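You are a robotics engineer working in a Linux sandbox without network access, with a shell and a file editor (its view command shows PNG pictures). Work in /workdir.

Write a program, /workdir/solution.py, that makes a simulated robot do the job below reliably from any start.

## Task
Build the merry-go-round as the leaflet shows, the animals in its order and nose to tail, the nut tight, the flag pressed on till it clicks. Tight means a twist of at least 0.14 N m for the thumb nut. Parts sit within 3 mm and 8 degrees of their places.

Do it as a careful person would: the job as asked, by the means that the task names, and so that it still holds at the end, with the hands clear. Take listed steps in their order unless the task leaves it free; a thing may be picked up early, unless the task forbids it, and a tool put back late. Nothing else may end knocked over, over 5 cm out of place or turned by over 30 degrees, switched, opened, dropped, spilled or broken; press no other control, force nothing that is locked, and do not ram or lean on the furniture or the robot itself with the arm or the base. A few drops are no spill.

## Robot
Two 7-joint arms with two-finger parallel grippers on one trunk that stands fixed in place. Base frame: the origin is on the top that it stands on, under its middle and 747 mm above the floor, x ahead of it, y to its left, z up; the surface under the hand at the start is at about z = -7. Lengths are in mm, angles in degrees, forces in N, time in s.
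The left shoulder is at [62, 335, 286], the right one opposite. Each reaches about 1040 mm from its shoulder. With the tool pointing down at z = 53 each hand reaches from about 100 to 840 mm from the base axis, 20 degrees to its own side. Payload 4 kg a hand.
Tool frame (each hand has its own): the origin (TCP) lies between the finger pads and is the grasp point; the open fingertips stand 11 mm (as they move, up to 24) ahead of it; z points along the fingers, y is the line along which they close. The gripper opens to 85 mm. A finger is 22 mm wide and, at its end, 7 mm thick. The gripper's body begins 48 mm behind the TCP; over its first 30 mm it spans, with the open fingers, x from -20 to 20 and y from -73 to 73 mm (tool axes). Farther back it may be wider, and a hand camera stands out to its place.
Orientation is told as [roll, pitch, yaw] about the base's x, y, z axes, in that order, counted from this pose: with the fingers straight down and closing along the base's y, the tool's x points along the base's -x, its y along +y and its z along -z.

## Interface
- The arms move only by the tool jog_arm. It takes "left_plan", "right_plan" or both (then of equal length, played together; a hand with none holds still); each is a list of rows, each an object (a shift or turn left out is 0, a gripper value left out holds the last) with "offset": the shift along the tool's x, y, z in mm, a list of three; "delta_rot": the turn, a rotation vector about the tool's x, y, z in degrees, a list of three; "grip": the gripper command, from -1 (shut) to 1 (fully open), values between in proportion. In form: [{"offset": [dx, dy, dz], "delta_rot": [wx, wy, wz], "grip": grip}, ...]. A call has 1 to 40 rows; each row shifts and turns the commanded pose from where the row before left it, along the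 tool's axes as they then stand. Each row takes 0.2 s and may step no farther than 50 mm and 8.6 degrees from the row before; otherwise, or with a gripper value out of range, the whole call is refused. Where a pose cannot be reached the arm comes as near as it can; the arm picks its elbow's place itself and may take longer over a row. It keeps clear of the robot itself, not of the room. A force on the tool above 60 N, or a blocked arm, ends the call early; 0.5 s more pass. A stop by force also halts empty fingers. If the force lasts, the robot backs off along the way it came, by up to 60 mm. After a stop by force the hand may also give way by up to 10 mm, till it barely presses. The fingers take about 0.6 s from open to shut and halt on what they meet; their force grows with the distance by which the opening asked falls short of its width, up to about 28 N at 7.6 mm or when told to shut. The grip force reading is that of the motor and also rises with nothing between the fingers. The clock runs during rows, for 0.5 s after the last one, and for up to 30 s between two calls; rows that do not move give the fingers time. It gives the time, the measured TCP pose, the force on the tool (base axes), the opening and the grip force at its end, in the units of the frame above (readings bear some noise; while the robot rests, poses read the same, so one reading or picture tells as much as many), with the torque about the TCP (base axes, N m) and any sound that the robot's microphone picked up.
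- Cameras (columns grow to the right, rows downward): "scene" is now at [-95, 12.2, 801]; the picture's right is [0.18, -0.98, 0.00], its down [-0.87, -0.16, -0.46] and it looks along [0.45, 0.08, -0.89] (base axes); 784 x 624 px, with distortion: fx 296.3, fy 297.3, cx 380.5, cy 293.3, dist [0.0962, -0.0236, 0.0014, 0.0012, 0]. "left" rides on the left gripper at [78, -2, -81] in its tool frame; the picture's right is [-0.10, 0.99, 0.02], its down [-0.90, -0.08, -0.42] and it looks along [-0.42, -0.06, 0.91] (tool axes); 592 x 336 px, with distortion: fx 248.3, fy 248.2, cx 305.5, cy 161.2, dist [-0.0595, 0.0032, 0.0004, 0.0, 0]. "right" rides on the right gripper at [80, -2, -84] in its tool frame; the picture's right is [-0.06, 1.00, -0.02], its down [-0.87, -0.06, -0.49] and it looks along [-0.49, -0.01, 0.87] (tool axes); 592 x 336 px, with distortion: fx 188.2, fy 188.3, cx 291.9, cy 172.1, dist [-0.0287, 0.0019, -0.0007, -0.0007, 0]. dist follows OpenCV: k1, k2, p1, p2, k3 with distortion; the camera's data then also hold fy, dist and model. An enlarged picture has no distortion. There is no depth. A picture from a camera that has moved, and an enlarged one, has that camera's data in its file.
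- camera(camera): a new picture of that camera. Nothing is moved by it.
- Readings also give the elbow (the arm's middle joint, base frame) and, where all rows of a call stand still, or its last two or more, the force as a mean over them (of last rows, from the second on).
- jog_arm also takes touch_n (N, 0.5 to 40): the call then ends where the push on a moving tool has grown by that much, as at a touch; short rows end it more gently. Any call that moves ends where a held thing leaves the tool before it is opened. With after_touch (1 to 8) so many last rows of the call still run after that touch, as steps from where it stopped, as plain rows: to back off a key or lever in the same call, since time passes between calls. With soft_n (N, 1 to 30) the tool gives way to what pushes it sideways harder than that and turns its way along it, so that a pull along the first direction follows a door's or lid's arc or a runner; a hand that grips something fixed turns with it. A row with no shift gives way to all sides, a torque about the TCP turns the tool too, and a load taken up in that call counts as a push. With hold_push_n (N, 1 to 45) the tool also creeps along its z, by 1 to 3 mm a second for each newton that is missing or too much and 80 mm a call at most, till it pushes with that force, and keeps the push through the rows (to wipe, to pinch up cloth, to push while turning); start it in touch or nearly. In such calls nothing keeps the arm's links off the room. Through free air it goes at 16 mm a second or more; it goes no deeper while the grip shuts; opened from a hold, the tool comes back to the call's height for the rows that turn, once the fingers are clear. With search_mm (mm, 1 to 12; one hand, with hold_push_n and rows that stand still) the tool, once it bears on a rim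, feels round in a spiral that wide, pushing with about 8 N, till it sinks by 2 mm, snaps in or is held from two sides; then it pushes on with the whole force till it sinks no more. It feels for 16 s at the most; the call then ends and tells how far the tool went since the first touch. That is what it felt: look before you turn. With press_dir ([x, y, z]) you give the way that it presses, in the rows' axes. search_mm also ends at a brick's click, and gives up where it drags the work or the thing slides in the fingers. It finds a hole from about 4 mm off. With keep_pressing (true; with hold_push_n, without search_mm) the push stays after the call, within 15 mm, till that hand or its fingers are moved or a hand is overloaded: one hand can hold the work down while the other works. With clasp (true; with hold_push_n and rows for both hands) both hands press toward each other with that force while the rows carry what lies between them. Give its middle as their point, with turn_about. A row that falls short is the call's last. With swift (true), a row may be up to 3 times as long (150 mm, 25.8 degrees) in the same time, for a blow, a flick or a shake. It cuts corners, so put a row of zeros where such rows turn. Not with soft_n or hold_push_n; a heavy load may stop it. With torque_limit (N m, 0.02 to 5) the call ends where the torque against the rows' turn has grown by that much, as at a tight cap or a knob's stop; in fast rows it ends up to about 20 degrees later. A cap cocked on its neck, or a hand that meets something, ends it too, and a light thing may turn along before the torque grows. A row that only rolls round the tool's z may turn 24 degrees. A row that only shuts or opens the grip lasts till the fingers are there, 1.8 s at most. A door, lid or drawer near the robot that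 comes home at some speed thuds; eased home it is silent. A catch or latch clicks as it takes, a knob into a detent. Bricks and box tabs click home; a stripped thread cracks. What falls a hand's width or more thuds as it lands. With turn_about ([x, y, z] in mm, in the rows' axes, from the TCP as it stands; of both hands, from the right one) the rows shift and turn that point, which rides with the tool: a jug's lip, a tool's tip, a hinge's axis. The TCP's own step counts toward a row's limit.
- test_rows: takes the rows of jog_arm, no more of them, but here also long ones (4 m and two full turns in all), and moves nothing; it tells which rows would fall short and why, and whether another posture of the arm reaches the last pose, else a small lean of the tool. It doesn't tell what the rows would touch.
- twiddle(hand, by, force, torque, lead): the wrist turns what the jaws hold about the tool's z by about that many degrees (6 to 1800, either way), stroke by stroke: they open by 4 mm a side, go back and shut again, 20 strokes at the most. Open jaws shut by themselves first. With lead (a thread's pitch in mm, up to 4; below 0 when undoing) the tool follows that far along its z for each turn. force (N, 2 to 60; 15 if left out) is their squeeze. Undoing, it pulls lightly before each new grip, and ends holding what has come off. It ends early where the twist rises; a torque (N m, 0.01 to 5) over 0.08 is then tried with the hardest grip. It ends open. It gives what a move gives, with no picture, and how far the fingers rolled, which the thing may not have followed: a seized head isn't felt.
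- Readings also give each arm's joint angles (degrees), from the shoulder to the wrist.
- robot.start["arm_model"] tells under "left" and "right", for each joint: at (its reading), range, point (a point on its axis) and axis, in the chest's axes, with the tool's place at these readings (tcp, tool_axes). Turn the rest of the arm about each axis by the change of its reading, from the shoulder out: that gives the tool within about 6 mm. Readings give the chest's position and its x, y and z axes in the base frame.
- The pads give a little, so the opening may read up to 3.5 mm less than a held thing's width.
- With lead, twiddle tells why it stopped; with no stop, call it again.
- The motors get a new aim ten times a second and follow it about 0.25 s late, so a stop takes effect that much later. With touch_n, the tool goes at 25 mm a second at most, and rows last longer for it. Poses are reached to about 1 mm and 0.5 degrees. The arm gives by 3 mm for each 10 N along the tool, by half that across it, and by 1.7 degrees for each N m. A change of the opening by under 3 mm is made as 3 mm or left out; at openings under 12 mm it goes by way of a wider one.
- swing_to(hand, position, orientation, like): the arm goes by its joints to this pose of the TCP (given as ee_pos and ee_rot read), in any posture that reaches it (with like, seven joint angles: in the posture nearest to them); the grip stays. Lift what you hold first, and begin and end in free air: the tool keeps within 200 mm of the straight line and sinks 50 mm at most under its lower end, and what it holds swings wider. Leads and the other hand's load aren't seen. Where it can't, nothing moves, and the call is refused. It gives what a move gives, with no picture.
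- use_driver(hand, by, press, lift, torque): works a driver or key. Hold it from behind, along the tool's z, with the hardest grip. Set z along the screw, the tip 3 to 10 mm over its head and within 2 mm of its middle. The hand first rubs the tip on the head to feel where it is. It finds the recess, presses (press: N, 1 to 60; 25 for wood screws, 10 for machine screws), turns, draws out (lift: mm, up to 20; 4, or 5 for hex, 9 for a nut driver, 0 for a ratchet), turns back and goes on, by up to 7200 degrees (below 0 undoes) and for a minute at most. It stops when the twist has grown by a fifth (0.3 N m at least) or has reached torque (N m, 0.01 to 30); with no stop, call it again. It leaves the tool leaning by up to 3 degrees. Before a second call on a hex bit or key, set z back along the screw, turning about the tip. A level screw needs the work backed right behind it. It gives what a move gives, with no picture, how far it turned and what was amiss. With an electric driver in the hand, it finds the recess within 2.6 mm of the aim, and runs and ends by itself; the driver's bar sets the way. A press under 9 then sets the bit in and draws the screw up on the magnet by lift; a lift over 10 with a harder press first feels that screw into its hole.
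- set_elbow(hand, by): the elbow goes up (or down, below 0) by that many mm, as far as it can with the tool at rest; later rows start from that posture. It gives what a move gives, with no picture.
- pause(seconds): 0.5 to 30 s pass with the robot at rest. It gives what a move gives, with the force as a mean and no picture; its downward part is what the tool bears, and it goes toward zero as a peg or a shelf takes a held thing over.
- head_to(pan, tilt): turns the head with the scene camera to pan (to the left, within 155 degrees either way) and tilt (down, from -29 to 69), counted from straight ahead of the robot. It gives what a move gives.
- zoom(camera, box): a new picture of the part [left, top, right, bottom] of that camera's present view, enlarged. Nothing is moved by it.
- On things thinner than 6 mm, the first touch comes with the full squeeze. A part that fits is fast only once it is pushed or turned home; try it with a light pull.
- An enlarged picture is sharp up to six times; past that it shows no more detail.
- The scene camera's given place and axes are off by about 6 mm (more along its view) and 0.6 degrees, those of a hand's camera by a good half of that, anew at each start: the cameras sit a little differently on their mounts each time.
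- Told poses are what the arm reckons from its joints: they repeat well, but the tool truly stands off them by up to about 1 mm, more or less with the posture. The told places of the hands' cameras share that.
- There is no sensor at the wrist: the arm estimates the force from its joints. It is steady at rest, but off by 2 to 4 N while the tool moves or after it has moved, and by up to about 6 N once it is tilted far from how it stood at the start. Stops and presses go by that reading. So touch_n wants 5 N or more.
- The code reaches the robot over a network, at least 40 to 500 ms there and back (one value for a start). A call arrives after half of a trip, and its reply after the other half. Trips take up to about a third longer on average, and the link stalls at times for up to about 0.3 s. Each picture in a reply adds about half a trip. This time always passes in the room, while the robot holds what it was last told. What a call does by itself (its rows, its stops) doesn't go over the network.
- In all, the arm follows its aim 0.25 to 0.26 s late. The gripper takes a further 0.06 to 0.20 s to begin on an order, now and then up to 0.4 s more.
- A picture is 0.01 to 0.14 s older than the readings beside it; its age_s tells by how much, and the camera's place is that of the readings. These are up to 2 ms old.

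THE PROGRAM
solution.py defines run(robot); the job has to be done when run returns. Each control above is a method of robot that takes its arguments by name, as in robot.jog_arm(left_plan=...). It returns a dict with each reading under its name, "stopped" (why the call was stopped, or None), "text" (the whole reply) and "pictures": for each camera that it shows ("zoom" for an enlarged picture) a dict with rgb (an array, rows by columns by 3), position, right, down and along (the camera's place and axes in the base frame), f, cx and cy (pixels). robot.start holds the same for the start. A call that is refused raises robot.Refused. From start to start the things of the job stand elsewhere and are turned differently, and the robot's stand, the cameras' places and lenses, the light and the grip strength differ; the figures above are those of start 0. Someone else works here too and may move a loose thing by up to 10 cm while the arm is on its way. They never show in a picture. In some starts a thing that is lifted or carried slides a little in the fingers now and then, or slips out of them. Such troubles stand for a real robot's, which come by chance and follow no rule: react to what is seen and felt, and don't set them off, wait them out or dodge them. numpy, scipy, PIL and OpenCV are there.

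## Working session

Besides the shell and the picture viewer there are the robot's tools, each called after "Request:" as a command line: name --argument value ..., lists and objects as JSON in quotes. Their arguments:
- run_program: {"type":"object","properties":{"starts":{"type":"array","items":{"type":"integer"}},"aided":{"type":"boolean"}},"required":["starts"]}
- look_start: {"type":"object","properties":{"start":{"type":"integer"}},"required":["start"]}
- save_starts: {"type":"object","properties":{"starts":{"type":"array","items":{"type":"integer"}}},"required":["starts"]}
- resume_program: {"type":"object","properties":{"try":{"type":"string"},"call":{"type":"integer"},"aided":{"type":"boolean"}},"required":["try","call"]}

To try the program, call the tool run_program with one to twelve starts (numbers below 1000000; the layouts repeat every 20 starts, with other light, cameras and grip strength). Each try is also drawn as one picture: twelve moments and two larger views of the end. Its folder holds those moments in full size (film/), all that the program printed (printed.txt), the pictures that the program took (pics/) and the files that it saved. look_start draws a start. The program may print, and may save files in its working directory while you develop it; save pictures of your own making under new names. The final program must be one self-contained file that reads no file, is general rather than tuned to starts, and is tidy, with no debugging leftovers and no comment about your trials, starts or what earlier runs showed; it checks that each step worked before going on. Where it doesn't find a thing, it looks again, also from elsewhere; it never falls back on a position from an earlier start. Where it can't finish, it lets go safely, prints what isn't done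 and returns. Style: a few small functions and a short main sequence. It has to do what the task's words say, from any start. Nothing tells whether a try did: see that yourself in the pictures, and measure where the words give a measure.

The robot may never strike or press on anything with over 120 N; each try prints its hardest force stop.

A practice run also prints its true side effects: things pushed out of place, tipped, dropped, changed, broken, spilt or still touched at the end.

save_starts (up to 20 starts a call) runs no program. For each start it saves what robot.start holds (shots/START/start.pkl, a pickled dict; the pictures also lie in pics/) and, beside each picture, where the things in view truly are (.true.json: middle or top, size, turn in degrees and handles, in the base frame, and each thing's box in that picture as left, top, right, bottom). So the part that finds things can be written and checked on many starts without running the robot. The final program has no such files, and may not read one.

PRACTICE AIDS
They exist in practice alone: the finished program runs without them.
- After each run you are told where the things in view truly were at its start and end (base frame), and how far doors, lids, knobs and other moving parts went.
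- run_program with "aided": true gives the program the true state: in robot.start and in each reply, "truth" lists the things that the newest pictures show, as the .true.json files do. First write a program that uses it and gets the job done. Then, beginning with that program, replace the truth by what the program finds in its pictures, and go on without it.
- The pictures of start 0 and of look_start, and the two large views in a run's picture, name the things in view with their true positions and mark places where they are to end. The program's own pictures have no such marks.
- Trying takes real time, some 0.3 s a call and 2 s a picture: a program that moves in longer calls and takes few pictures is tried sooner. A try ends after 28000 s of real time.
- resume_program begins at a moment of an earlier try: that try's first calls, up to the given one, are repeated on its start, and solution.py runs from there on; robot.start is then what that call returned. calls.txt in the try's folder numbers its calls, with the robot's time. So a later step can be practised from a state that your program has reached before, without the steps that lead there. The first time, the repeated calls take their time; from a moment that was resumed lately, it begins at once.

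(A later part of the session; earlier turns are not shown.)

```bash
cd /workdir && ls && wc -l src/* && cat mk.sh && cat src/h_build.py
```

```text
__pycache__
cal.pkl
cal0.py
cal1.py
dev.py
e1.py
e2.py
e3.py
e4.py
e5.py
e6.py
e7.py
e8.py
e9.py
ed.py
ex
keep.pkl
lg.sh
mk.sh
mont.py
mv.py
old
pics
pl.sh
raw.py
raw2.py
rs.py
runs
sh.py
shots
sol_045_clean.py
sol_049_clean.py
solution.py
src
src_bak_ctx10
src_bak_ctx11
src_bak_ctx12
src_bak_ctx13
src_bak_ctx9
st1.py
st2.py
st3.py
st4.py
st5.py
st6.py
start0
t1.py
t10.py
t11.py
t12.py
t13.py
t14.py
t15.py
t16.py
t17.py
t18.py
t19.py
t2.py
t20.py
t21.py
t22.py
t23.py
t24.py
t25.py
t26.py
t27.py
t28.py
t29.py
t3.py
t30.py
t31.py
t32.py
t33.py
t34.py
t4.py
t40.py
t41.py
t42.py
t43.py
t44.py
t45.py
t46.py
t47.py
t48.py
t49.py
t5.py
t50.py
t51.py
t52.py
t53.py
t54.py
t55.py
t56.py
t57.py
t58.py
t59.py
t6.py
t60.py
t61.py
t62.py
t63.py
t64.py
t65.py
t66.py
t7.py
t8.py
t9.py
tr.py
v
w2.py
x4.npy
  110 src/a_pose.py
  237 src/b_shapes.py
  175 src/c_vision.py
  156 src/e_room.py
  219 src/f_hand.py
  174 src/g_find.py
  379 src/h_build.py
  142 src/m_main.py
 1592 total
cd /workdir; cat src/*.py "$@" > solution.py; python -m py_compile solution.py && wc -l solution.py


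# ---------------------------------------------------------------- handling the parts

def animal_holds(x, z, width, slant=0):
    """By the flanks if it stands or has tipped onto an end; across its outline if it lies on its side."""
    return ([(shift(along, 0, 14), 10) for along in (-16, -10, 10, 16)]
            + [(shift(z=28.5) @ turn('y', pitch) @ shift(z=-7), 10) for pitch in range(60, 360, 60)]
            + [(shift(x, 0, z) @ turn('YXZ', [slant, side, 90]) @ shift(z=-3.5), width) for side in (-90, 90)])


def lying_hold(x, z, yaw, width):
    return shift(x, 0, z) @ turn('YZ', [-90, yaw]), width


# Where a part can be held: the place of the pads' lowest corners, with z up and y across the jaws, and its width there.
HOLDS = {
    'collar': [(shift(z=1.8), 26), lying_hold(11, 13, 0, 26)],
    'deck': [(shift(z=13) @ turn('z', yaw), 30) for yaw in range(0, 90, 18)],
    'column': [(shift(z=25), 22), lying_hold(9, 36, 0, 22), lying_hold(9, 22, 90, 44)],
    'roof': [(shift(z=22), 30)],
    'nut': [(shift(z=3), 28), lying_hold(12, 16, 0, 28)],
    'flag': [(shift(z=4), 18), lying_hold(7, 13, 0, 18), lying_hold(6, 6, 0, 18), lying_hold(3, 23, 90, 46)],
    'horse': animal_holds(0.5, 34, 50), 'elephant': animal_holds(2, 26, 46),
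    'parrot': animal_holds(4.3, 32.3, 19, 46), 'fish': animal_holds(0, 33, 48),
}
LEANS = 0, -7, 7, -14, 14, -22, 22, -29, 29, -36, 36, -43, 43, -50, 50, -56
SHORT_OF_SEAT = {'nut': 11, 'flag': 3}  # how high they rest before they are screwed or pressed home
DABS = [(0, 0), (0, 0), (0, 0.8), (0, -0.8), (1.3, 0), (-1.3, 0),
        (1.3, 1), (-1.3, -1), (1.3, -1), (-1.3, 1), (2.8, 0), (-2.8, 0)]  # where a tab feels for its slot
SITES = [*product((-5, -35), range(105, -106, -35), [14]), *product([-115], range(200, -101, -60), [0]),
         *product((-110, -55, 0), (-190, -240), [0])]  # on and around the rack, for putting a part down on its way
BACK = shift(z=-35)  # from a grip to where the fingers are clear of the part


def grips(thing):
    """Ways to hold a thing as it lies: cost, tool pose in its frame, width, opening and the poses that it applies to."""
    for hold, width in HOLDS[thing.name]:
        width, poses = width * thing.scale, [pose for pose in thing.alike() if tilt(pose @ hold) < 38]
        for yaw, lean, play in product((0,) if len(poses) == 18 or thing.name == 'deck' else (0, 180), LEANS, (14, 6)):
            off = np.clip(lean / 3, -8, 8)
            tips = tool_at((0, 0, (11 - abs(off)) * np.sin(np.radians(abs(lean)))), yaw, lean)
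            grip = scaled(hold, thing.scale) @ tips @ shift(-off, 0, -fingertip(width))
            lever = norm(apply(grip, [0, 0, 15])[:2]) if tilt(hold) < 45 else 0
            yield abs(lean + 15) / 60 + 1.5 * (play < 10) + (lever / 20) ** 2 + width / 14, grip, width, width + play, poses


def stances(hand, poses, opening):
    """Cost, joint angles and pose for those tool poses that the hand can come to, leave and lift a part from."""
    for pose in poses:
        cost = hand.strain([pose @ BACK, pose, shift(z=max(60, 260 - pose[2, 3])) @ pose]) + hand.room.whim()
        if cost < np.inf:
            cost += hand.crowding([pose, pose @ scaled(BACK, 0.4), pose @ BACK], opening)
        if cost < np.inf and sum(norm(to_vector(inv(pose) @ tried)) < 20 for tried in hand.room.tried) < 3:
            cost += max(0, apply(pose, [40, 0, -120])[0] - 430) / 80  # the far side of the table is cluttered
            yield cost, posture(hand.shoulder, pose), pose


def takes(hand, thing):
    """The grips by which the hand can take a thing, easiest first, each with its stances."""
    options = [(cost, grip, width, opening, list(stances(hand, [pose @ grip for pose in poses], opening)))
               for cost, grip, width, opening, poses in grips(thing)]
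    return sorted((option for option in options if option[-1]), key=itemgetter(0))


def comes_down(hand, pose, width):
    return hand.crowding([shift(z=z) @ pose for z in (0, 15, 30)], width) < np.inf


def plan(hand, name, options, goals):
    """The cost of the easiest take that brings a thing to a goal, and its tool poses, width and opening."""
    best = np.inf, None
    with hand.room.without([name]):
        for cost, grip, width, opening, picks in options:
            for end in stances(hand, [goal @ grip for goal in goals if cost + 1 < best[0]], opening):
                total, start = min(((cost + pick[0] + end[0] + abs(pick[1] - end[1]).max() / 120, pick[2])
                                    for pick in picks), key=itemgetter(0))
                if total < best[0] and comes_down(hand, end[2], width):
                    best = total, (start, end[2], width, opening)
    return best


def slot_costs(hand, name, options):
    """What it costs to set an animal in its slot after a turn of the deck, and the angle of that turn."""
    room, axis = hand.room, hand.room['deck'].pose[:3, 3]
    for angle in sorted(range(-180, 180, 15), key=abs):
        room.move_built(orbit(axis, angle))
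        cost = plan(hand, name, options, [room.seat(name)])[0]
        room.move_built(orbit(axis, -angle))
        yield cost, angle


def stops(hand, thing, goals):
    """Poses of a thing at roomy sites from which one take brings it to a goal."""
    room, rack = hand.room, level(hand.room['rack'].pose)
    ways = [thing.at(way) for way in thing.attitudes()[thing.name in ANIMALS:] if tilt(way) < tilt(thing.pose) + 25]
    for way in sorted(ways, key=lambda way: -way.pose[2, :3] @ thing.pose[2, :3])[:3]:
        with room.without([thing.name]):
            serving = [(grip, opening, poses) for _, grip, width, opening, poses in grips(way) if poses and any(
                comes_down(hand, end[2], width) for end in stances(hand, [goal @ grip for goal in goals], opening))]
        sites = [rack @ scaled(shift(*site), thing.scale) @ turn('z', yaw) @ shift(*-way.middle[:2])
                 for site, yaw in product(SITES, range(0, 360, 30))]
        gaps = [room.gap(way.at(site @ way.pose), 'rack') for site in sites]
        for gap, site in sorted(zip(gaps, sites), key=itemgetter(0), reverse=True):
            if gap > 20 and any(any(stances(hand, [site @ pose @ grip for pose in poses], opening))
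                                for grip, opening, poses in serving):
                yield site @ way.alike()[0]


def stopover(hand, thing, options, seats):
    """A plan that puts a thing down, in a slot of the rack if it can, so that another grip takes it on from there."""
    room, name, taker, rack = hand.room, thing.name, nearer_hand(hand, 'rack'), level(hand.room['rack'].pose)
    slots = [rack @ scaled(slot, thing.scale) @ turn('z', yaw) for slot, yaw in product(RACK_SLOTS, (0, 180))]
    slots = [slot for slot in slots if name in ANIMALS and room.gap(thing.at(slot), 'rack') > 5]
    for slot in slots:
        first = plan(hand, name, options, [slot])[1]
        onward = first and takes(taker, thing.at(slot))
        if onward and (tilt(thing.pose) > 45 or any(cost < np.inf for cost, _ in slot_costs(taker, name, onward))):
            return first
    return next(filter(None, (plan(hand, name, options, [stop])[1] for stop in stops(taker, thing, seats + slots))), None)


def nearer_hand(hand, name):
    return hand if (hand.room[name].middle[1] - hand.room.anchor.middle[1] - 60) * hand.side > 0 else hand.partner


def reach(hand, name, pose, opening):
    """Brings the fingers to a thing, after a last look from just in front of it."""
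    room, before = hand.room, hand.room[name]
    room.tried.append(pose)
    hand.open(opening)
    hand.travel(pose @ BACK)
    if not glance(hand, before, (1, 1, 0.6 * (name not in room.built), 0.05, 0.05, 0.5)):
        raise Trouble(f'the {name} is no longer where it was')
    pose = room[name].pose @ inv(before.pose) @ pose
    hand.move(pose @ BACK)
    if hand.feel(pose, 4) and hand.miss(pose) > 4:
        raise Trouble(f'the fingers met something on their way to the {name}')


def pick(hand, name, pose, width, opening):
    reach(hand, name, pose, opening)
    hand.open(0)
    if abs(hand.opening - width) > 5:
        raise Trouble(f'the fingers missed the {name}')
    hand.held = hand.room[name].at(inv(hand.pose) @ hand.room[name].pose)
    hand.room.known.discard(name)


def side_views(hand, held):
    """The other hand's picture of a held thing, if it has a good one, set right by where it sees the merry-go-round."""
    room, partner = hand.room, hand.partner
    partner.open(85)
    blinds = partner.blinds(partner.pose) + hand.blinds(hand.pose, False, 130)
    bearings, picture = partner.portrait(room.anchor, blinds), partner.portrait(held, blinds)
    score, seen = nudge(bearings.slide(room.anchor, 10, 2)[1], bearings, 3, room.others(room.anchor.name) + [held])
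    picture.tool = shift(*(room.anchor.middle - seen.middle)) @ picture.tool
    return [picture] if score > SEEN and picture.share(held, room.others()) > 0.35 else []


def check_hold(hand):
    """Looks from both hands how the held thing sits between the fingers: it may have slid or swung."""
    def merit(pair):  # one picture alone is easily taken in
        slip, swing = norm(pair[1].middle - held.middle), tilt(inv(held.pose) @ pair[1].pose)
        return pair[0] - slip / (30 * len(pictures)) - swing / 200

    held, pads, others = hand.held.at(hand.pose @ hand.held.pose), hand.pose @ shift(z=18), hand.room.others()
    own = hand.portrait(held, hand.blinds(hand.pose, False))
    slid = [held.at(shift(z=z) @ pads @ shift(x) @ turn('y', swing) @ inv(pads) @ held.pose)
            for x, z, swing in product((-3, 0, 3), range(-22, 9, 2), range(-24, 25, 6))]
    if held.name in ANIMALS:  # jaws that shut on its outline may turn it in its own plane
        slid += [held.at(held.pose @ shift(x, 0, 30 + z) @ turn('y', swing) @ shift(z=-30))
                 for x, z, swing in product((-3, 0, 3), (-3, 0, 3), range(-21, 22, 6))]
    for pictures in [own] + side_views(hand, held), [own]:
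        slid.sort(key=lambda guess: sum(picture.slide(guess, 0, 2)[0] for picture in pictures))
        score, best = max((fit(guess, pictures, (1.5, 0.5, 1.5, 0.7, 3, 0.7), 2, others, hand.pose)
                           for guess in [held] + slid[-8:]), key=merit)
        if score > SEEN:
            seen = nudge(best, own, 1)[1]
            hand.held = seen.at(inv(hand.pose) @ seen.pose)
            return


def check_holder(hand, name, hover):
    """Looks past the held thing at what it is to go onto, from as near to a pose above that as may be."""
    room, planned = hand.room, hand.room[name].pose
    for _ in range(3):
        above = shift(*(room[name].pose - planned)[:2, 3]) @ hover
        aside = [(0, 0, 0)] + list(product((50, 110, 190), range(0, 360, 45), (10, 70)))
        options = [((r + z) / 130, shift(*apply(turn('z', yaw), [r, 0, z])) @ above) for r, yaw, z in aside]
        go_to_see(hand, room[name], options)
        if glance(hand, room[name].at(level(room[name].pose)), (3, 3, 0, 0, 0, 2)):
            return
        search(hand, name)
    raise Trouble(f'the {name} cannot be made out')


def ease_on(hand):
    """Pushes a ring that has caught on the rod and, if it stays, feels round for the way on."""
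    caught = hand.pose[2, 3]
    hand.jog([{}] * 6, hold_push_n=8, press_dir=hand.down)
    if hand.pose[2, 3] > caught - 3.5:
        hand.jog([{}] * 3, hold_push_n=8, search_mm=4, press_dir=hand.down)


def lower(hand, depth, slack=6, on_rod=False):
    """Lowers the held thing, feeling its way where it catches on the rod; tells whether it rests at about that depth."""
    height = hand.pose[2, 3] - depth
    for tries in range(5 * on_rod, -1, -1):
        touched = hand.feel(shift(z=height - 13 - hand.pose[2, 3]) @ hand.pose, 2.5 if on_rod else 1.3)
        if hand.pose[2, 3] < height + slack:
            return touched
        if tries:
            ease_on(hand)
    return False


def place(hand, holder, goal, opening):
    """Sets the held thing down at a pose on a holder, straight from above, and lets go."""
    room, name = hand.room, hand.held.name
    on_rod = holder != 'rack' and name not in ANIMALS
    rise = room.table + ROD_TIP * hand.held.scale + 20 - goal[2, 3] if on_rod else 30
    slack = 10 if rise > 65 else 3.5 if on_rod else 2.3 if name in ANIMALS and tilt(goal) < 20 else 6
    goal = inv(level(room[holder].pose)) @ shift(z=rise) @ goal

    def hover():
        return level(room[holder].pose) @ goal @ shift(*offset) @ inv(hand.held.pose)

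    for offset in [(0, 0)] * 3 if on_rod else DABS:
        check_holder(hand, holder, hover())
        hand.travel(hover())
        check_hold(hand)
        glance(hand, room[holder], (1, 1, 0, 0, 0, 1))
        hand.travel(hover(), 0.4)
        hand.sink(shift(z=-15) @ hover())
        if lower(hand, rise - 15, slack, on_rod):
            room.put(hand.held.at(hand.pose @ hand.held.pose))
            hand.open(opening)
            return hand.move(hand.pose @ BACK, within=2)
        hand.move(shift(z=hover()[2, 3] - hand.pose[2, 3]) @ hand.pose, within=2)
    raise Trouble(f'the {name} does not go home')


def touches(point, leans):
    """Tool poses that bring the shut fingertips to just above a point."""
    return [tool_at(point + [0, 0, 4], yaw, lean) @ shift(-np.clip(lean / 2, -9, 9), 0, -fingertip(0))
            for yaw, lean in product(range(0, 360, 20), leans)]


def stroke(hand, poses, name):
    """Draws a thing along under the shut fingertips, which follow poses that lie just above it."""
    reach(hand, name, poses[0], 0)
    hand.feel(shift(z=-14) @ hand.pose, 1)
    lowered = shift(*(hand.pose - poses[0])[:3, 3])
    hand.follow([lowered @ pose for pose in poses[1:]], 4, hold_push_n=6, press_dir=hand.down)
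    hand.move(shift(z=20) @ hand.pose, within=2)


def turning_stroke(hand, angle):
    """A hand and its tool poses that turn the deck by an angle, if there are any."""
    room, axis = hand.room, hand.room['deck'].pose[:3, 3]
    rim = apply(room['deck'].pose, np.array([60, 0, 10]) * room['deck'].scale)
    tips = [tip for yaw in range(0, 360, 45) for tip in touches(apply(orbit(axis, yaw), rim), (0, -22, 22))]
    starts = [(cost, (each, [orbit(axis, part) @ tip for part in spaced(0, angle, 15)]))
              for each in (hand, hand.partner) for cost, _, tip in stances(each, tips, 0)]
    with room.without(room.built):  # what is built keeps its distance, as it turns with the hand
        return cheapest(starts, lambda way: way[0].strain(way[1]) + way[0].crowding(way[1] + [way[1][-1] @ BACK], 0))


def turn_deck(hand, name, options):
    """Turns the deck, if that is worth it, so that an animal's slot comes to where it is easiest to get at."""
    room, period = hand.room, 360 / len(hand.room['deck'].alike())  # on a bare deck any slot will do
    turns = [(cost, angle, remainder(angle, period)) for cost, angle in slot_costs(hand, name, options) if cost < np.inf]
    for _, angle, needed in sorted(turns, key=lambda row: row[0] + bool(row[2]) + abs(row[2]) / 450):
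        way = needed and turning_stroke(hand, needed)
        if way:
            stroke(*way, 'deck')
        if way or not needed:
            room.move_built(orbit(room['deck'].pose[:3, 3], angle))
            return way and locate(way[0], 'deck')


def carry(hand, name):
    """Takes a part to its seat or, where no grip serves at both ends, to a stopover; tells whether there was a way."""
    room, thing = hand.room, hand.room[name]
    options = takes(hand, thing)
    if name in ANIMALS:
        turn_deck(hand, name, options)
    seats = thing.at(room.seat(name) @ shift(z=SHORT_OF_SEAT.get(name, 0))).alike()
    if name == 'deck':
        seats = [seat @ turn('z', yaw) for seat, yaw in product(seats, range(0, 90, 18))]
    holder, way = room.anchor.name, plan(hand, name, options, seats)[1]
    if way is None:
        holder, way = 'rack', stopover(hand, thing, options, seats)
    if way:
        start, end, width, opening = way
        pick(hand, name, start, width, opening)
        place(hand, holder, end @ inv(start) @ thing.pose, opening)
    return bool(way)


def sliding_pose(hand, name, tips, moves):
    """That one of some tool poses from which the shut fingers best go along with a part's moves, if any can."""
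    def surcharge(pose):
        return sum(next(stances(hand, [move @ pose], 0), [np.inf])[0] for move in moves[::-3])

    options = [(cost - tilt(pose) / 20, pose) for cost, _, pose in stances(hand, tips, 0)]
    with hand.room.without([name]):
        return cheapest(options, surcharge)


def shove(hand, name, moves):
    """Pushes a small round part along from behind; tells whether there was room for that."""
    behind = apply(scaled(moves[0], -1.8), hand.room[name].patch) - [0, 0, 3]
    moves = [moves[0] @ move for move in moves]
    pose = sliding_pose(hand, name, touches(behind, LEANS[:9]), moves)
    if pose is not None:
        reach(hand, name, pose, 0)
        hand.feel(moves[-1] @ hand.pose, 3)
        hand.move(hand.pose @ BACK, within=2)
    return pose is not None


def drag(hand, name, moves):
    """Draws a part along under the fingertips; tells whether there was room for that."""
    thing = hand.room[name]
    body = thing.points[norm((thing.points - thing.patch)[:, :2], axis=1) < 14]
    pose = sliding_pose(hand, name, touches(body[body[:, 2] > body[:, 2].max() - 2].mean(0), LEANS), moves)
    if pose is not None:
        stroke(hand, [pose, moves[-1] @ pose], name)
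    return pose is not None


def work_free(hand, name):
    """Slides a part to where there are more ways to grip it; tells whether there was such a place."""
    room, thing, ways = hand.room, hand.room[name], []
    if thing.size[2] > 38 and tilt(thing.pose) < 20:  # it would topple
        return False
    board = max(thing.middle[1] + 1, room.anchor.middle[1] + 40)  # it lies to the left and has no model
    with room.without([name]):
        now = len(takes(hand, thing))
        for length, yaw in product((30, 60, 100, 150), np.arange(0, 360, 30) + bearing(room['rack'].pose[:, 0])):
            moves = [shift(*apply(turn('z', yaw), [part, 0, 0])) for part in spaced(15, length, 15)]
            moved = thing.at(moves[-1] @ thing.pose)
            fall = room.ground(thing.middle, name) - room.ground(apply(scaled(moves[-1], 1.2), thing.middle), name)
            gaps = [room.gap(thing.at(shift(z=3) @ move @ thing.pose)) for move in [shift()] + moves]
            if min(gaps[1:]) > min(0, gaps[0]) - 0.5 and moved.middle[1] < board:
                ways.append((len(takes(hand, moved)) / (1 + length / 200 + abs(fall) / 5), moves))
    ways = [moves for gain, moves in sorted(ways, key=itemgetter(0), reverse=True) if gain > now]
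    return any(means(hand, name, moves) for means, moves in product((shove, drag) if name == 'flag' else (drag,), ways))


def is_near_seat(room, name):
    return norm((room[name].middle - room.seat(name)[:3, 3])[:2]) < 120


def sits(room, name, above=0):
    """Whether a part was last seen where it belongs, or at most so much higher."""
    errors = [to_vector(inv(room.seat(name)) @ pose) for pose in room[name].alike()]
    return any(norm(e[:2]) < 3 and -3 < e[2] < above + 3 and norm(e[3:6 if name in ANIMALS else 5]) < 8 for e in errors)


def is_seated(hand, name, above=0):
    """Looks whether a part sits where it belongs, or at most so much higher."""
    locate(hand, name)
    if is_near_seat(hand.room, name):
        glance(hand, hand.room.anchor, (3, 3, 0, 0, 0, 2))
    return sits(hand.room, name, above)


def let_go(hand):
    """Puts a held thing back where it was taken and draws the hand away."""
    if hand.held:
        origin = hand.room[hand.held.name].pose @ inv(hand.held.pose)
        hand.travel(shift(z=20) @ origin, 0.3)
        lower(hand, 20)
    if hand.pose[2, 3] < 250:
        hand.open(min(85, hand.opening + 8))
        hand.move(hand.pose @ BACK, within=2)
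```

```bash
cd /workdir && cat src/m_main.py && cat src/f_hand.py
```

```text
# ---------------------------------------------------------------- the job

TORQUE = 0.2  # N m, safely over the 0.14 that count as tight


def prepare(right):
    """Parks the hands, calibrates their cameras, reads the leaflet and finds the parts."""
    left = right.partner
    for hand in left, right:
        hand.rise()
    for hand in left, right:
        hand.swing(hand.parking)
        hand.balance()
    search(right, 'leaflet')
    right.travel(lookouts(right, False)[2])
    search(right, 'base')
    calibrate(right, 0.05)
    right.room.order = read_leaflet(right)
    right.travel(right.parking)
    left.room.note_clutter(left, hues=(195, 245), saturation=0.3, height=100, least=600)  # a blue tub
    calibrate(left, 0.0005)
    left.travel(left.parking)
    search(right, 'deck', 'roof', 'rack', 'column', *ANIMALS, 'collar', 'nut', 'flag')
    for name in ANIMALS:
        locate(right, name)
    right.travel(shift(90, 0, -55) @ right.parking)
    right.room.note_clutter(right, hues=(70, 140), saturation=0.17, height=60, least=12)  # a napkin with a green print
    left.parking, right.parking = post(left), post(right)
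    return True


def take_stock(hand):
    """Finds the merry-go-round anew and, while its deck is open to view, which animals still stand in their slots."""
    def riders(pose):
        room.put(room.anchor.at(pose))
        return [name for name in animals if sits(room, name)]

    room, animals = hand.room, ANIMALS if hand.room.anchor.name == 'deck' else ()
    for each in hand, hand.partner:
        each.travel(each.parking)
    for name in animals:
        room.count_built(name, False)
    search(hand, room.anchor.name)
    for name in *animals, room.anchor.name:
        locate(hand, name)
    for name in riders(max(room.anchor.alike(), key=lambda pose: len(riders(pose)))):
        room.count_built(name, True)


def mount(hand, name):
    """Brings a part nearer to its seat unless it is seen to be there; tells whether it was."""
    room, hand = hand.room, nearer_hand(hand, name)
    room.count_built(name, False)
    if room.setbacks:
        search(nearer_hand(hand, 'rack'), 'rack', skip=2)
    if is_seated(hand, name, SHORT_OF_SEAT.get(name, 0)):
        room.count_built(name, True)
        return True
    for other in room.others(name, 'rack', 'leaflet', *room.built):
        if other.name in SHAPES and other.distance(room[name].points, 30).min() < 30:
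            locate(hand, other.name)
    if not any(means(each, name) for means, each in product((carry, work_free), (hand, hand.partner))):
        room.tried = []
        raise Trouble(f'the {name} cannot be taken as it lies')
    return False


def reach_from_above(hand, name, point, opening):
    """Brings the fingertips of the hand that is best placed for it straight down to a point; gives that hand."""
    poses = [tool_at(point, yaw, 0) @ shift(z=-fingertip(opening)) for yaw in range(0, 360, 20)]
    options = [(cost, each, pose) for each in (hand, hand.partner) for cost, _, pose in stances(each, poses, opening)]
    if not options:
        raise Trouble(f'the {name} is out of reach')
    _, hand, pose = min(options, key=itemgetter(0))
    reach(hand, name, pose, opening)
    return hand


def tighten(hand, name):
    """Screws the nut down; tells whether it took the twist and is seen to sit on the roof."""
    nut = hand.room[name]
    hand = reach_from_above(hand, name, nut.middle - [0, 0, 2], nut.size[0] + 14)
    twists = (hand.call(hand.robot.twiddle, hand=hand.name, by=720, torque=TORQUE, lead=1.25) for _ in range(5))
    tight = any('rose to the torque' in reply['text'] for reply in twists)
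    hand.move(hand.pose @ BACK, within=2)
    return is_seated(hand, name) and tight


def press(hand, name):
    """Presses on the flag's pole, harder and harder; tells whether it clicked and is seen to sit on the rod."""
    flag = hand.room[name]
    if not hand.room.clicked:
        hand = reach_from_above(hand, name, apply(flag.pose, [0, 0, flag.size[2] + 3]), 0)
        hand.feel(hand.pose @ shift(z=8), 1)
        for force in range(12, 46, 4):
            if not hand.room.clicked:
                hand.jog([{}] * 6, hold_push_n=force)
        hand.move(hand.pose @ BACK, within=2)
    return is_seated(hand, name) and hand.room.clicked


def build(hand, *parts):
    """Works on the last of some parts, but first on any other of them that has come off; tells whether all are on."""
    room, (*earlier, name) = hand.room, parts
    covered = name in ('deck', 'roof') and is_near_seat(room, name)
    if (room.setbacks > 1 or room.anchor.name not in room.known) and not covered:
        take_stock(hand)
    mounted = all(mount(hand, part) for part in earlier if part not in room.built) and mount(hand, name)
    fasten = {'nut': tighten, 'flag': press}.get(name)
    return mounted and (fasten is None or fasten(hand, name))


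def attempt(hand, step, *parts):
    """Goes at a step until it is seen to have worked; tells whether it has."""
    hand.room.setbacks, hand.room.tried = 0, []
    for _ in range(20):
        try:
            if step(hand, *parts):
                return True
        except Trouble as trouble:
            print(f'Trying again: {trouble}.')
            hand.room.setbacks += 1
            for each in hand, hand.partner:
                with suppress(Trouble):
                    let_go(each)
    return False


def run(robot):
    room = Room()
    left, right = Hand(robot, room, 'left'), Hand(robot, room, 'right')
    left.partner, right.partner = right, left
    ready = attempt(right, prepare)
    parts, done = ('collar', 'deck', *room.order, 'column', *room.order, 'roof', 'nut', 'flag'), 0
    while ready and done < len(parts) and attempt(right, build, *parts[:done + 1]):
        done += 1
    for hand in left, right:
        with suppress(Trouble):
            hand.travel(hand.parking)
    print('Not done: ' + ', '.join(dict.fromkeys(parts[done:])) if parts[done:] else 'All done.')


# ---------------------------------------------------------------- the hands

def fingertip(opening):
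    """How far the fingertips stand ahead of the tool's origin."""
    return np.interp(opening, [0, 30, 50, 70, 85], [24.5, 23.5, 21, 16.5, 11.5])


def spaced(start, end, spacing):
    return np.linspace(start, end, int(np.max(np.abs(np.subtract(end, start))) / spacing) + 2)


@lru_cache(None)
def gripper(opening):
    """Points that fill the gripper, piece by piece, from cross-sections (z, x from and to, y from and to)."""
    tip, half = fingertip(opening), opening / 2
    finger = [(tip, -11, 11, half, half + 7), (tip - 7, -11, 11, half, half + 13.5), (tip - 37, -11, 11, half, half + 14),
              (tip - 44, -19.5, 19.5, half + 4, 35 + opening * 0.4), (tip - 93, -19.5, 19.5, 8, 65 + opening / 11)]
    body = [(-48, -30, 30, 0, 20), (-78, -38, 38, 0, 38), (-84, -55, 40, 0, 30), (-125, -55, 45, 0, 38),
            (-140, -46, 75, 0, 46), (-350, -46, 55, 0, 46)]
    camera = [(-80, 66, 98, 0, 16), (-112, 40, 98, 0, 16)]
    pieces = []
    for part, side in product((finger, body, camera), (-1, 1)):
        for near, far in zip(part, part[1:]):
            gap = 4 + (tip - near[0]) / 14
            pieces.append(np.array([(x, y * side, z) for z, *sides in spaced(near, far, gap)
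                                    for x, y in product(spaced(*sides[:2], gap), spaced(*sides[2:], gap))]))
    return pieces


class Hand:
    """An arm with its gripper and camera. The pose of a held thing is kept in the tool's frame."""

    def __init__(self, robot, room, name):
        self.robot, self.room, self.name, self.side = robot, room, name, 1 if name == 'left' else -1
        self.shoulder = np.array([60, 330 * self.side, 286])
        self.limits = np.array([[-99 + 14 * self.side, -40, 20, -72, 18, -186],
                                [99 + 14 * self.side, 110, 141, 72, 112, 186]])
        self.parking = tool_at((400, 370 * self.side, 350), 180, 0)
        self.held = self.partner = None
        self.read(robot.start)
        self.lens = robot.camera(camera=name)['pictures'][name]
        camera = shift(*self.lens['position'])
        camera[:3, :3] = np.c_[self.lens['right'], self.lens['down'], self.lens['along']]
        self.mount, self.grey = inv(self.pose) @ from_vector(to_vector(camera)), 1

    def read(self, reply):
        place, angles = reply[self.name + '_ee_pos'], reply[self.name + '_ee_rot']
        self.pose = shift(*place) @ turn('xyz', angles) @ turn('y', 180)
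        self.opening = reply[self.name + '_gripper_width']
        self.joints, self.elbow = reply[self.name + '_joint angles'], reply[self.name + '_elbow']

    @property
    def down(self):
        return (-self.pose[2, :3]).tolist()

    def call(self, control, **arguments):
        try:
            reply = control(**arguments)
        except self.robot.Refused as refusal:
            raise Trouble(f'the robot refused: {refusal}') from None
        self.read(reply)
        self.room.clicked |= any(sound in reply['text'].partition('heard')[2] for sound in ('snap', 'click'))
        if self.held and ('left the tool' in reply['text'] or self.opening < 4):
            lost, self.held = self.held, None
            self.room[lost.name].pose = self.pose @ lost.pose
            raise Trouble(f'the {lost.name} slipped out of the fingers')
        return reply

    def jog(self, rows, **options):
        return self.call(self.robot.jog_arm, **{self.name + '_plan': rows}, **options)

    def open(self, opening):
        self.held = None
        self.jog([{'grip': float(opening / 42.5 - 1)}])

    def follow(self, poses, step, **options):
        """Goes through poses in rows of at most step mm; tells whether a touch that it felt for ended that."""
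        rows = []
        for start, end in zip([self.pose, *poses], poses):
            way = to_vector(inv(start) @ end)
            shares = spaced(0, 1, 1 / max(norm(way[:3]) / step, norm(way[3:]) / 8, 0.5))
            stops = [from_vector(way * share) for share in shares]
            rows += [to_vector(inv(a) @ b).tolist() for a, b in zip(stops, stops[1:])]
        for first in range(0, len(rows), 40):
            reply = self.jog([{'offset': row[:3], 'delta_rot': row[3:]} for row in rows[first:first + 40]], **options)
            if reply['stopped'] and not options and 'left the tool' not in reply['text']:
                raise Trouble(f'the {self.name} hand was stopped on its way')
            if reply['stopped']:
                return True
        return False

    def miss(self, pose):
        return norm(to_vector(inv(self.pose) @ pose))

    def move(self, pose, step=12, within=0.3):
        """Goes straight to a pose through free air."""
        for _ in range(3):
            if self.miss(pose) > within:
                self.follow([pose], step)
        if self.miss(pose) > 3:
            raise Trouble(f'the {self.name} hand fell short of its aim')

    def feel(self, pose, step):
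        """Goes slowly towards a pose; tells whether it touched something."""
        return self.follow([pose], step, touch_n=7)

    def sink(self, pose):
        """Goes down to a pose in steps. The joints stick a little, so each step takes out only part of the error."""
        for height in np.linspace(self.pose[2, 3], pose[2, 3], 7)[1:]:
            if self.feel(shift(*(pose - self.pose)[:2, 3] / 3, height - self.pose[2, 3]) @ self.pose, 3):
                break

    def rise(self):
        self.follow([shift(z=370 - self.pose[2, 3]) @ self.pose], 40)

    def raise_elbow(self):
        """Brings the elbow back up: it drifts aside as the tool turns, and must stay off the walls."""
        drift = abs(np.sin(np.radians(self.joints[1])) * self.joints[2])
        if drift > (5 if abs(np.subtract(self.room.sides, self.elbow[1])).min() < 150 else 13):
            self.call(self.robot.set_elbow, hand=self.name, by=150)

    def swing(self, pose):
        """Goes to a pose by the joints, into the posture that the plans count on."""
        like = np.insert(posture(self.shoulder, pose) * [-self.side, 1, 1, self.side, 1, self.side], 2, 0)
        angles = Rotation.from_matrix((pose @ turn('y', 180))[:3, :3]).as_euler('xyz', degrees=True)
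        self.call(self.robot.swing_to, hand=self.name, position=pose[:3, 3].tolist(), orientation=angles.tolist(),
                  like=like.tolist())

    def strain(self, poses, slack=0):
        """How near poses bring the joints to their ends; infinite if the arm cannot pass through them."""
        joints = np.unwrap([posture(self.shoulder, pose) for pose in poses], period=360, axis=0)
        joints[:, 5] -= 360 * round((joints[:, 5].min() + joints[:, 5].max()) / 720)
        straighter = [0, 0, 0, 0, min(8, 4 * self.room.setbacks), 0]  # a nearly straight wrist may flip over
        spare = np.minimum(joints - self.limits[0] + straighter, self.limits[1] - joints).min(0)
        elbows = self.shoulder[1] + UPPER_ARM * np.sin(np.radians(joints[joints[:, 1] < 0, :2])).prod(1)
        walled = np.minimum(elbows - self.room.sides[0], self.room.sides[1] - elbows) < 125 - 3 * slack
        if spare.min() < -slack or walled.any() or abs(np.diff(joints, axis=0)).max(initial=0) > 120:
            return np.inf
        return np.exp(-spare / 12).sum()

    def crowding(self, poses, opening, margin=0):
        """How near the hand comes to things at some poses; infinite if it would not clear them."""
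        own = np.concatenate(gripper(round(opening)))[::5 if margin else 1]
        load = self.held.points if self.held else own[:0]
        need = margin + 0.8 + np.r_[(fingertip(opening) - own[:, 2]) / 22, [0] * len(load)]
        points = np.array([apply(pose, np.r_[own, load]) for pose in poses])
        y, z = points[..., 1], points[..., 2]
        walls = np.minimum(y - self.room.sides[0], self.room.sides[1] - y) + np.r_[[margin] * len(own), [99] * len(load)]
        parked = self.partner.parking[:3, 3]
        gaps = [walls, z - self.room.table, np.maximum(self.side * (y - parked[1]) - 60, parked[2] - 30 - z)]
        gaps += [thing.distance(points, 25 + margin) for thing in self.room.others()]
        tightness = np.array([(gap / need).min() for gap in gaps])
        return np.inf if tightness.min() < 1 else (tightness ** -2).sum()

    def clear_way(self, goal):
        """The lowest clear path to a goal: straight up, across by the joints and straight down."""
        def rises(pose, margin):
            for height in 0, 15, 30, 60, 100, 140, 180, 230, 290:
                above = shift(z=height) @ pose
                if self.strain([pose, above], 5) + self.crowding([above], self.opening, margin) < np.inf:
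                    yield height, posture(self.shoulder, above)

        for margin in 25 if self.held else 10, 6, 0.5:
            ends = product(rises(self.pose, margin), rises(goal, margin))
            for (_, start), (_, end) in sorted(ends, key=lambda pair: pair[0][0] + pair[1][0]):
                start[5] += 360 * round((self.joints[6] * self.side - start[5]) / 360)  # the wrist may be past half a turn
                path = [forward(self.shoulder, joints) for joints in spaced(start, end, 2.2)]
                if self.crowding(path, self.opening, margin - 0.5) < np.inf:
                    return path

    def travel(self, goal, within=2):
        """Goes to a pose by a way that is clear of all that is known, with the other hand out of the way."""
        if self.miss(goal) < 5:
            return self.move(goal, within=within)
        if goal is not self.parking:
            self.partner.travel(self.partner.parking)
        path = self.clear_way(goal)
        if path is None or self.joints[5] < 0:  # the plans do not hold for a wrist that has flipped over
            self.rise()
            self.swing(self.parking)
            path = self.clear_way(goal)
        if path is None:
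            raise Trouble(f'the {self.name} hand has no clear way')
        self.move(path[0], within=2)
        poses = path[3:-1:3] + path[-1:]
        for first in range(0, len(poses), 6):
            self.follow(poses[first:first + 6], 40)
            self.raise_elbow()
        self.move(goal, within=within)

    def blinds(self, pose, with_held=True, depth=83):
        """The front pieces of the gripper at a pose, and what it holds, as clouds of points."""
        pieces = [piece for piece in gripper(round(self.opening)) if piece[:, 2].min() > -depth]
        return [apply(pose, piece) for piece in pieces + ([self.held.points] if self.held and with_held else [])]

    def picture(self, point=None, radius=0, blinds=None):
        """A picture of the camera's whole view, or of what lies within a radius of a point."""
        size = np.array(self.lens['rgb'].shape[1::-1])
        middle = half = size / 2
        if point is not None:
            local = apply(inv(self.pose @ self.mount), point)
            ray = np.clip(local[:2] / max(local[2], 1), -2, 2)
            ray *= np.polyval([self.lens['dist'][1], self.lens['dist'][0], 1], ray @ ray)
            half = size * np.clip(radius * self.lens['f'] / max(local[2], 1) / size[1], 1 / 12, 1 / 2)
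            middle = np.clip(ray * self.lens['f'] + [self.lens['cx'], self.lens['cy']], half, size - half)
        box = [round(edge) for edge in np.r_[middle - half, middle + half]]
        data = self.robot.zoom(camera=self.name, box=box)['pictures']['zoom']
        return Picture(self, data, self.pose, blinds or self.blinds(self.pose))

    def balance(self):
        """Takes the bare table in front of the robot as light grey."""
        picture = self.picture()
        pixels = picture.project(plane(0)[50:110, 200:500])
        self.grey = np.median(sample(picture.rgb, pixels)[sample(picture.clear, pixels) > 0.9], axis=0) / 1.35

    def portrait(self, thing, blinds=None):
        return self.picture(thing.middle, thing.size.max() / 2 + 18, blinds)
```

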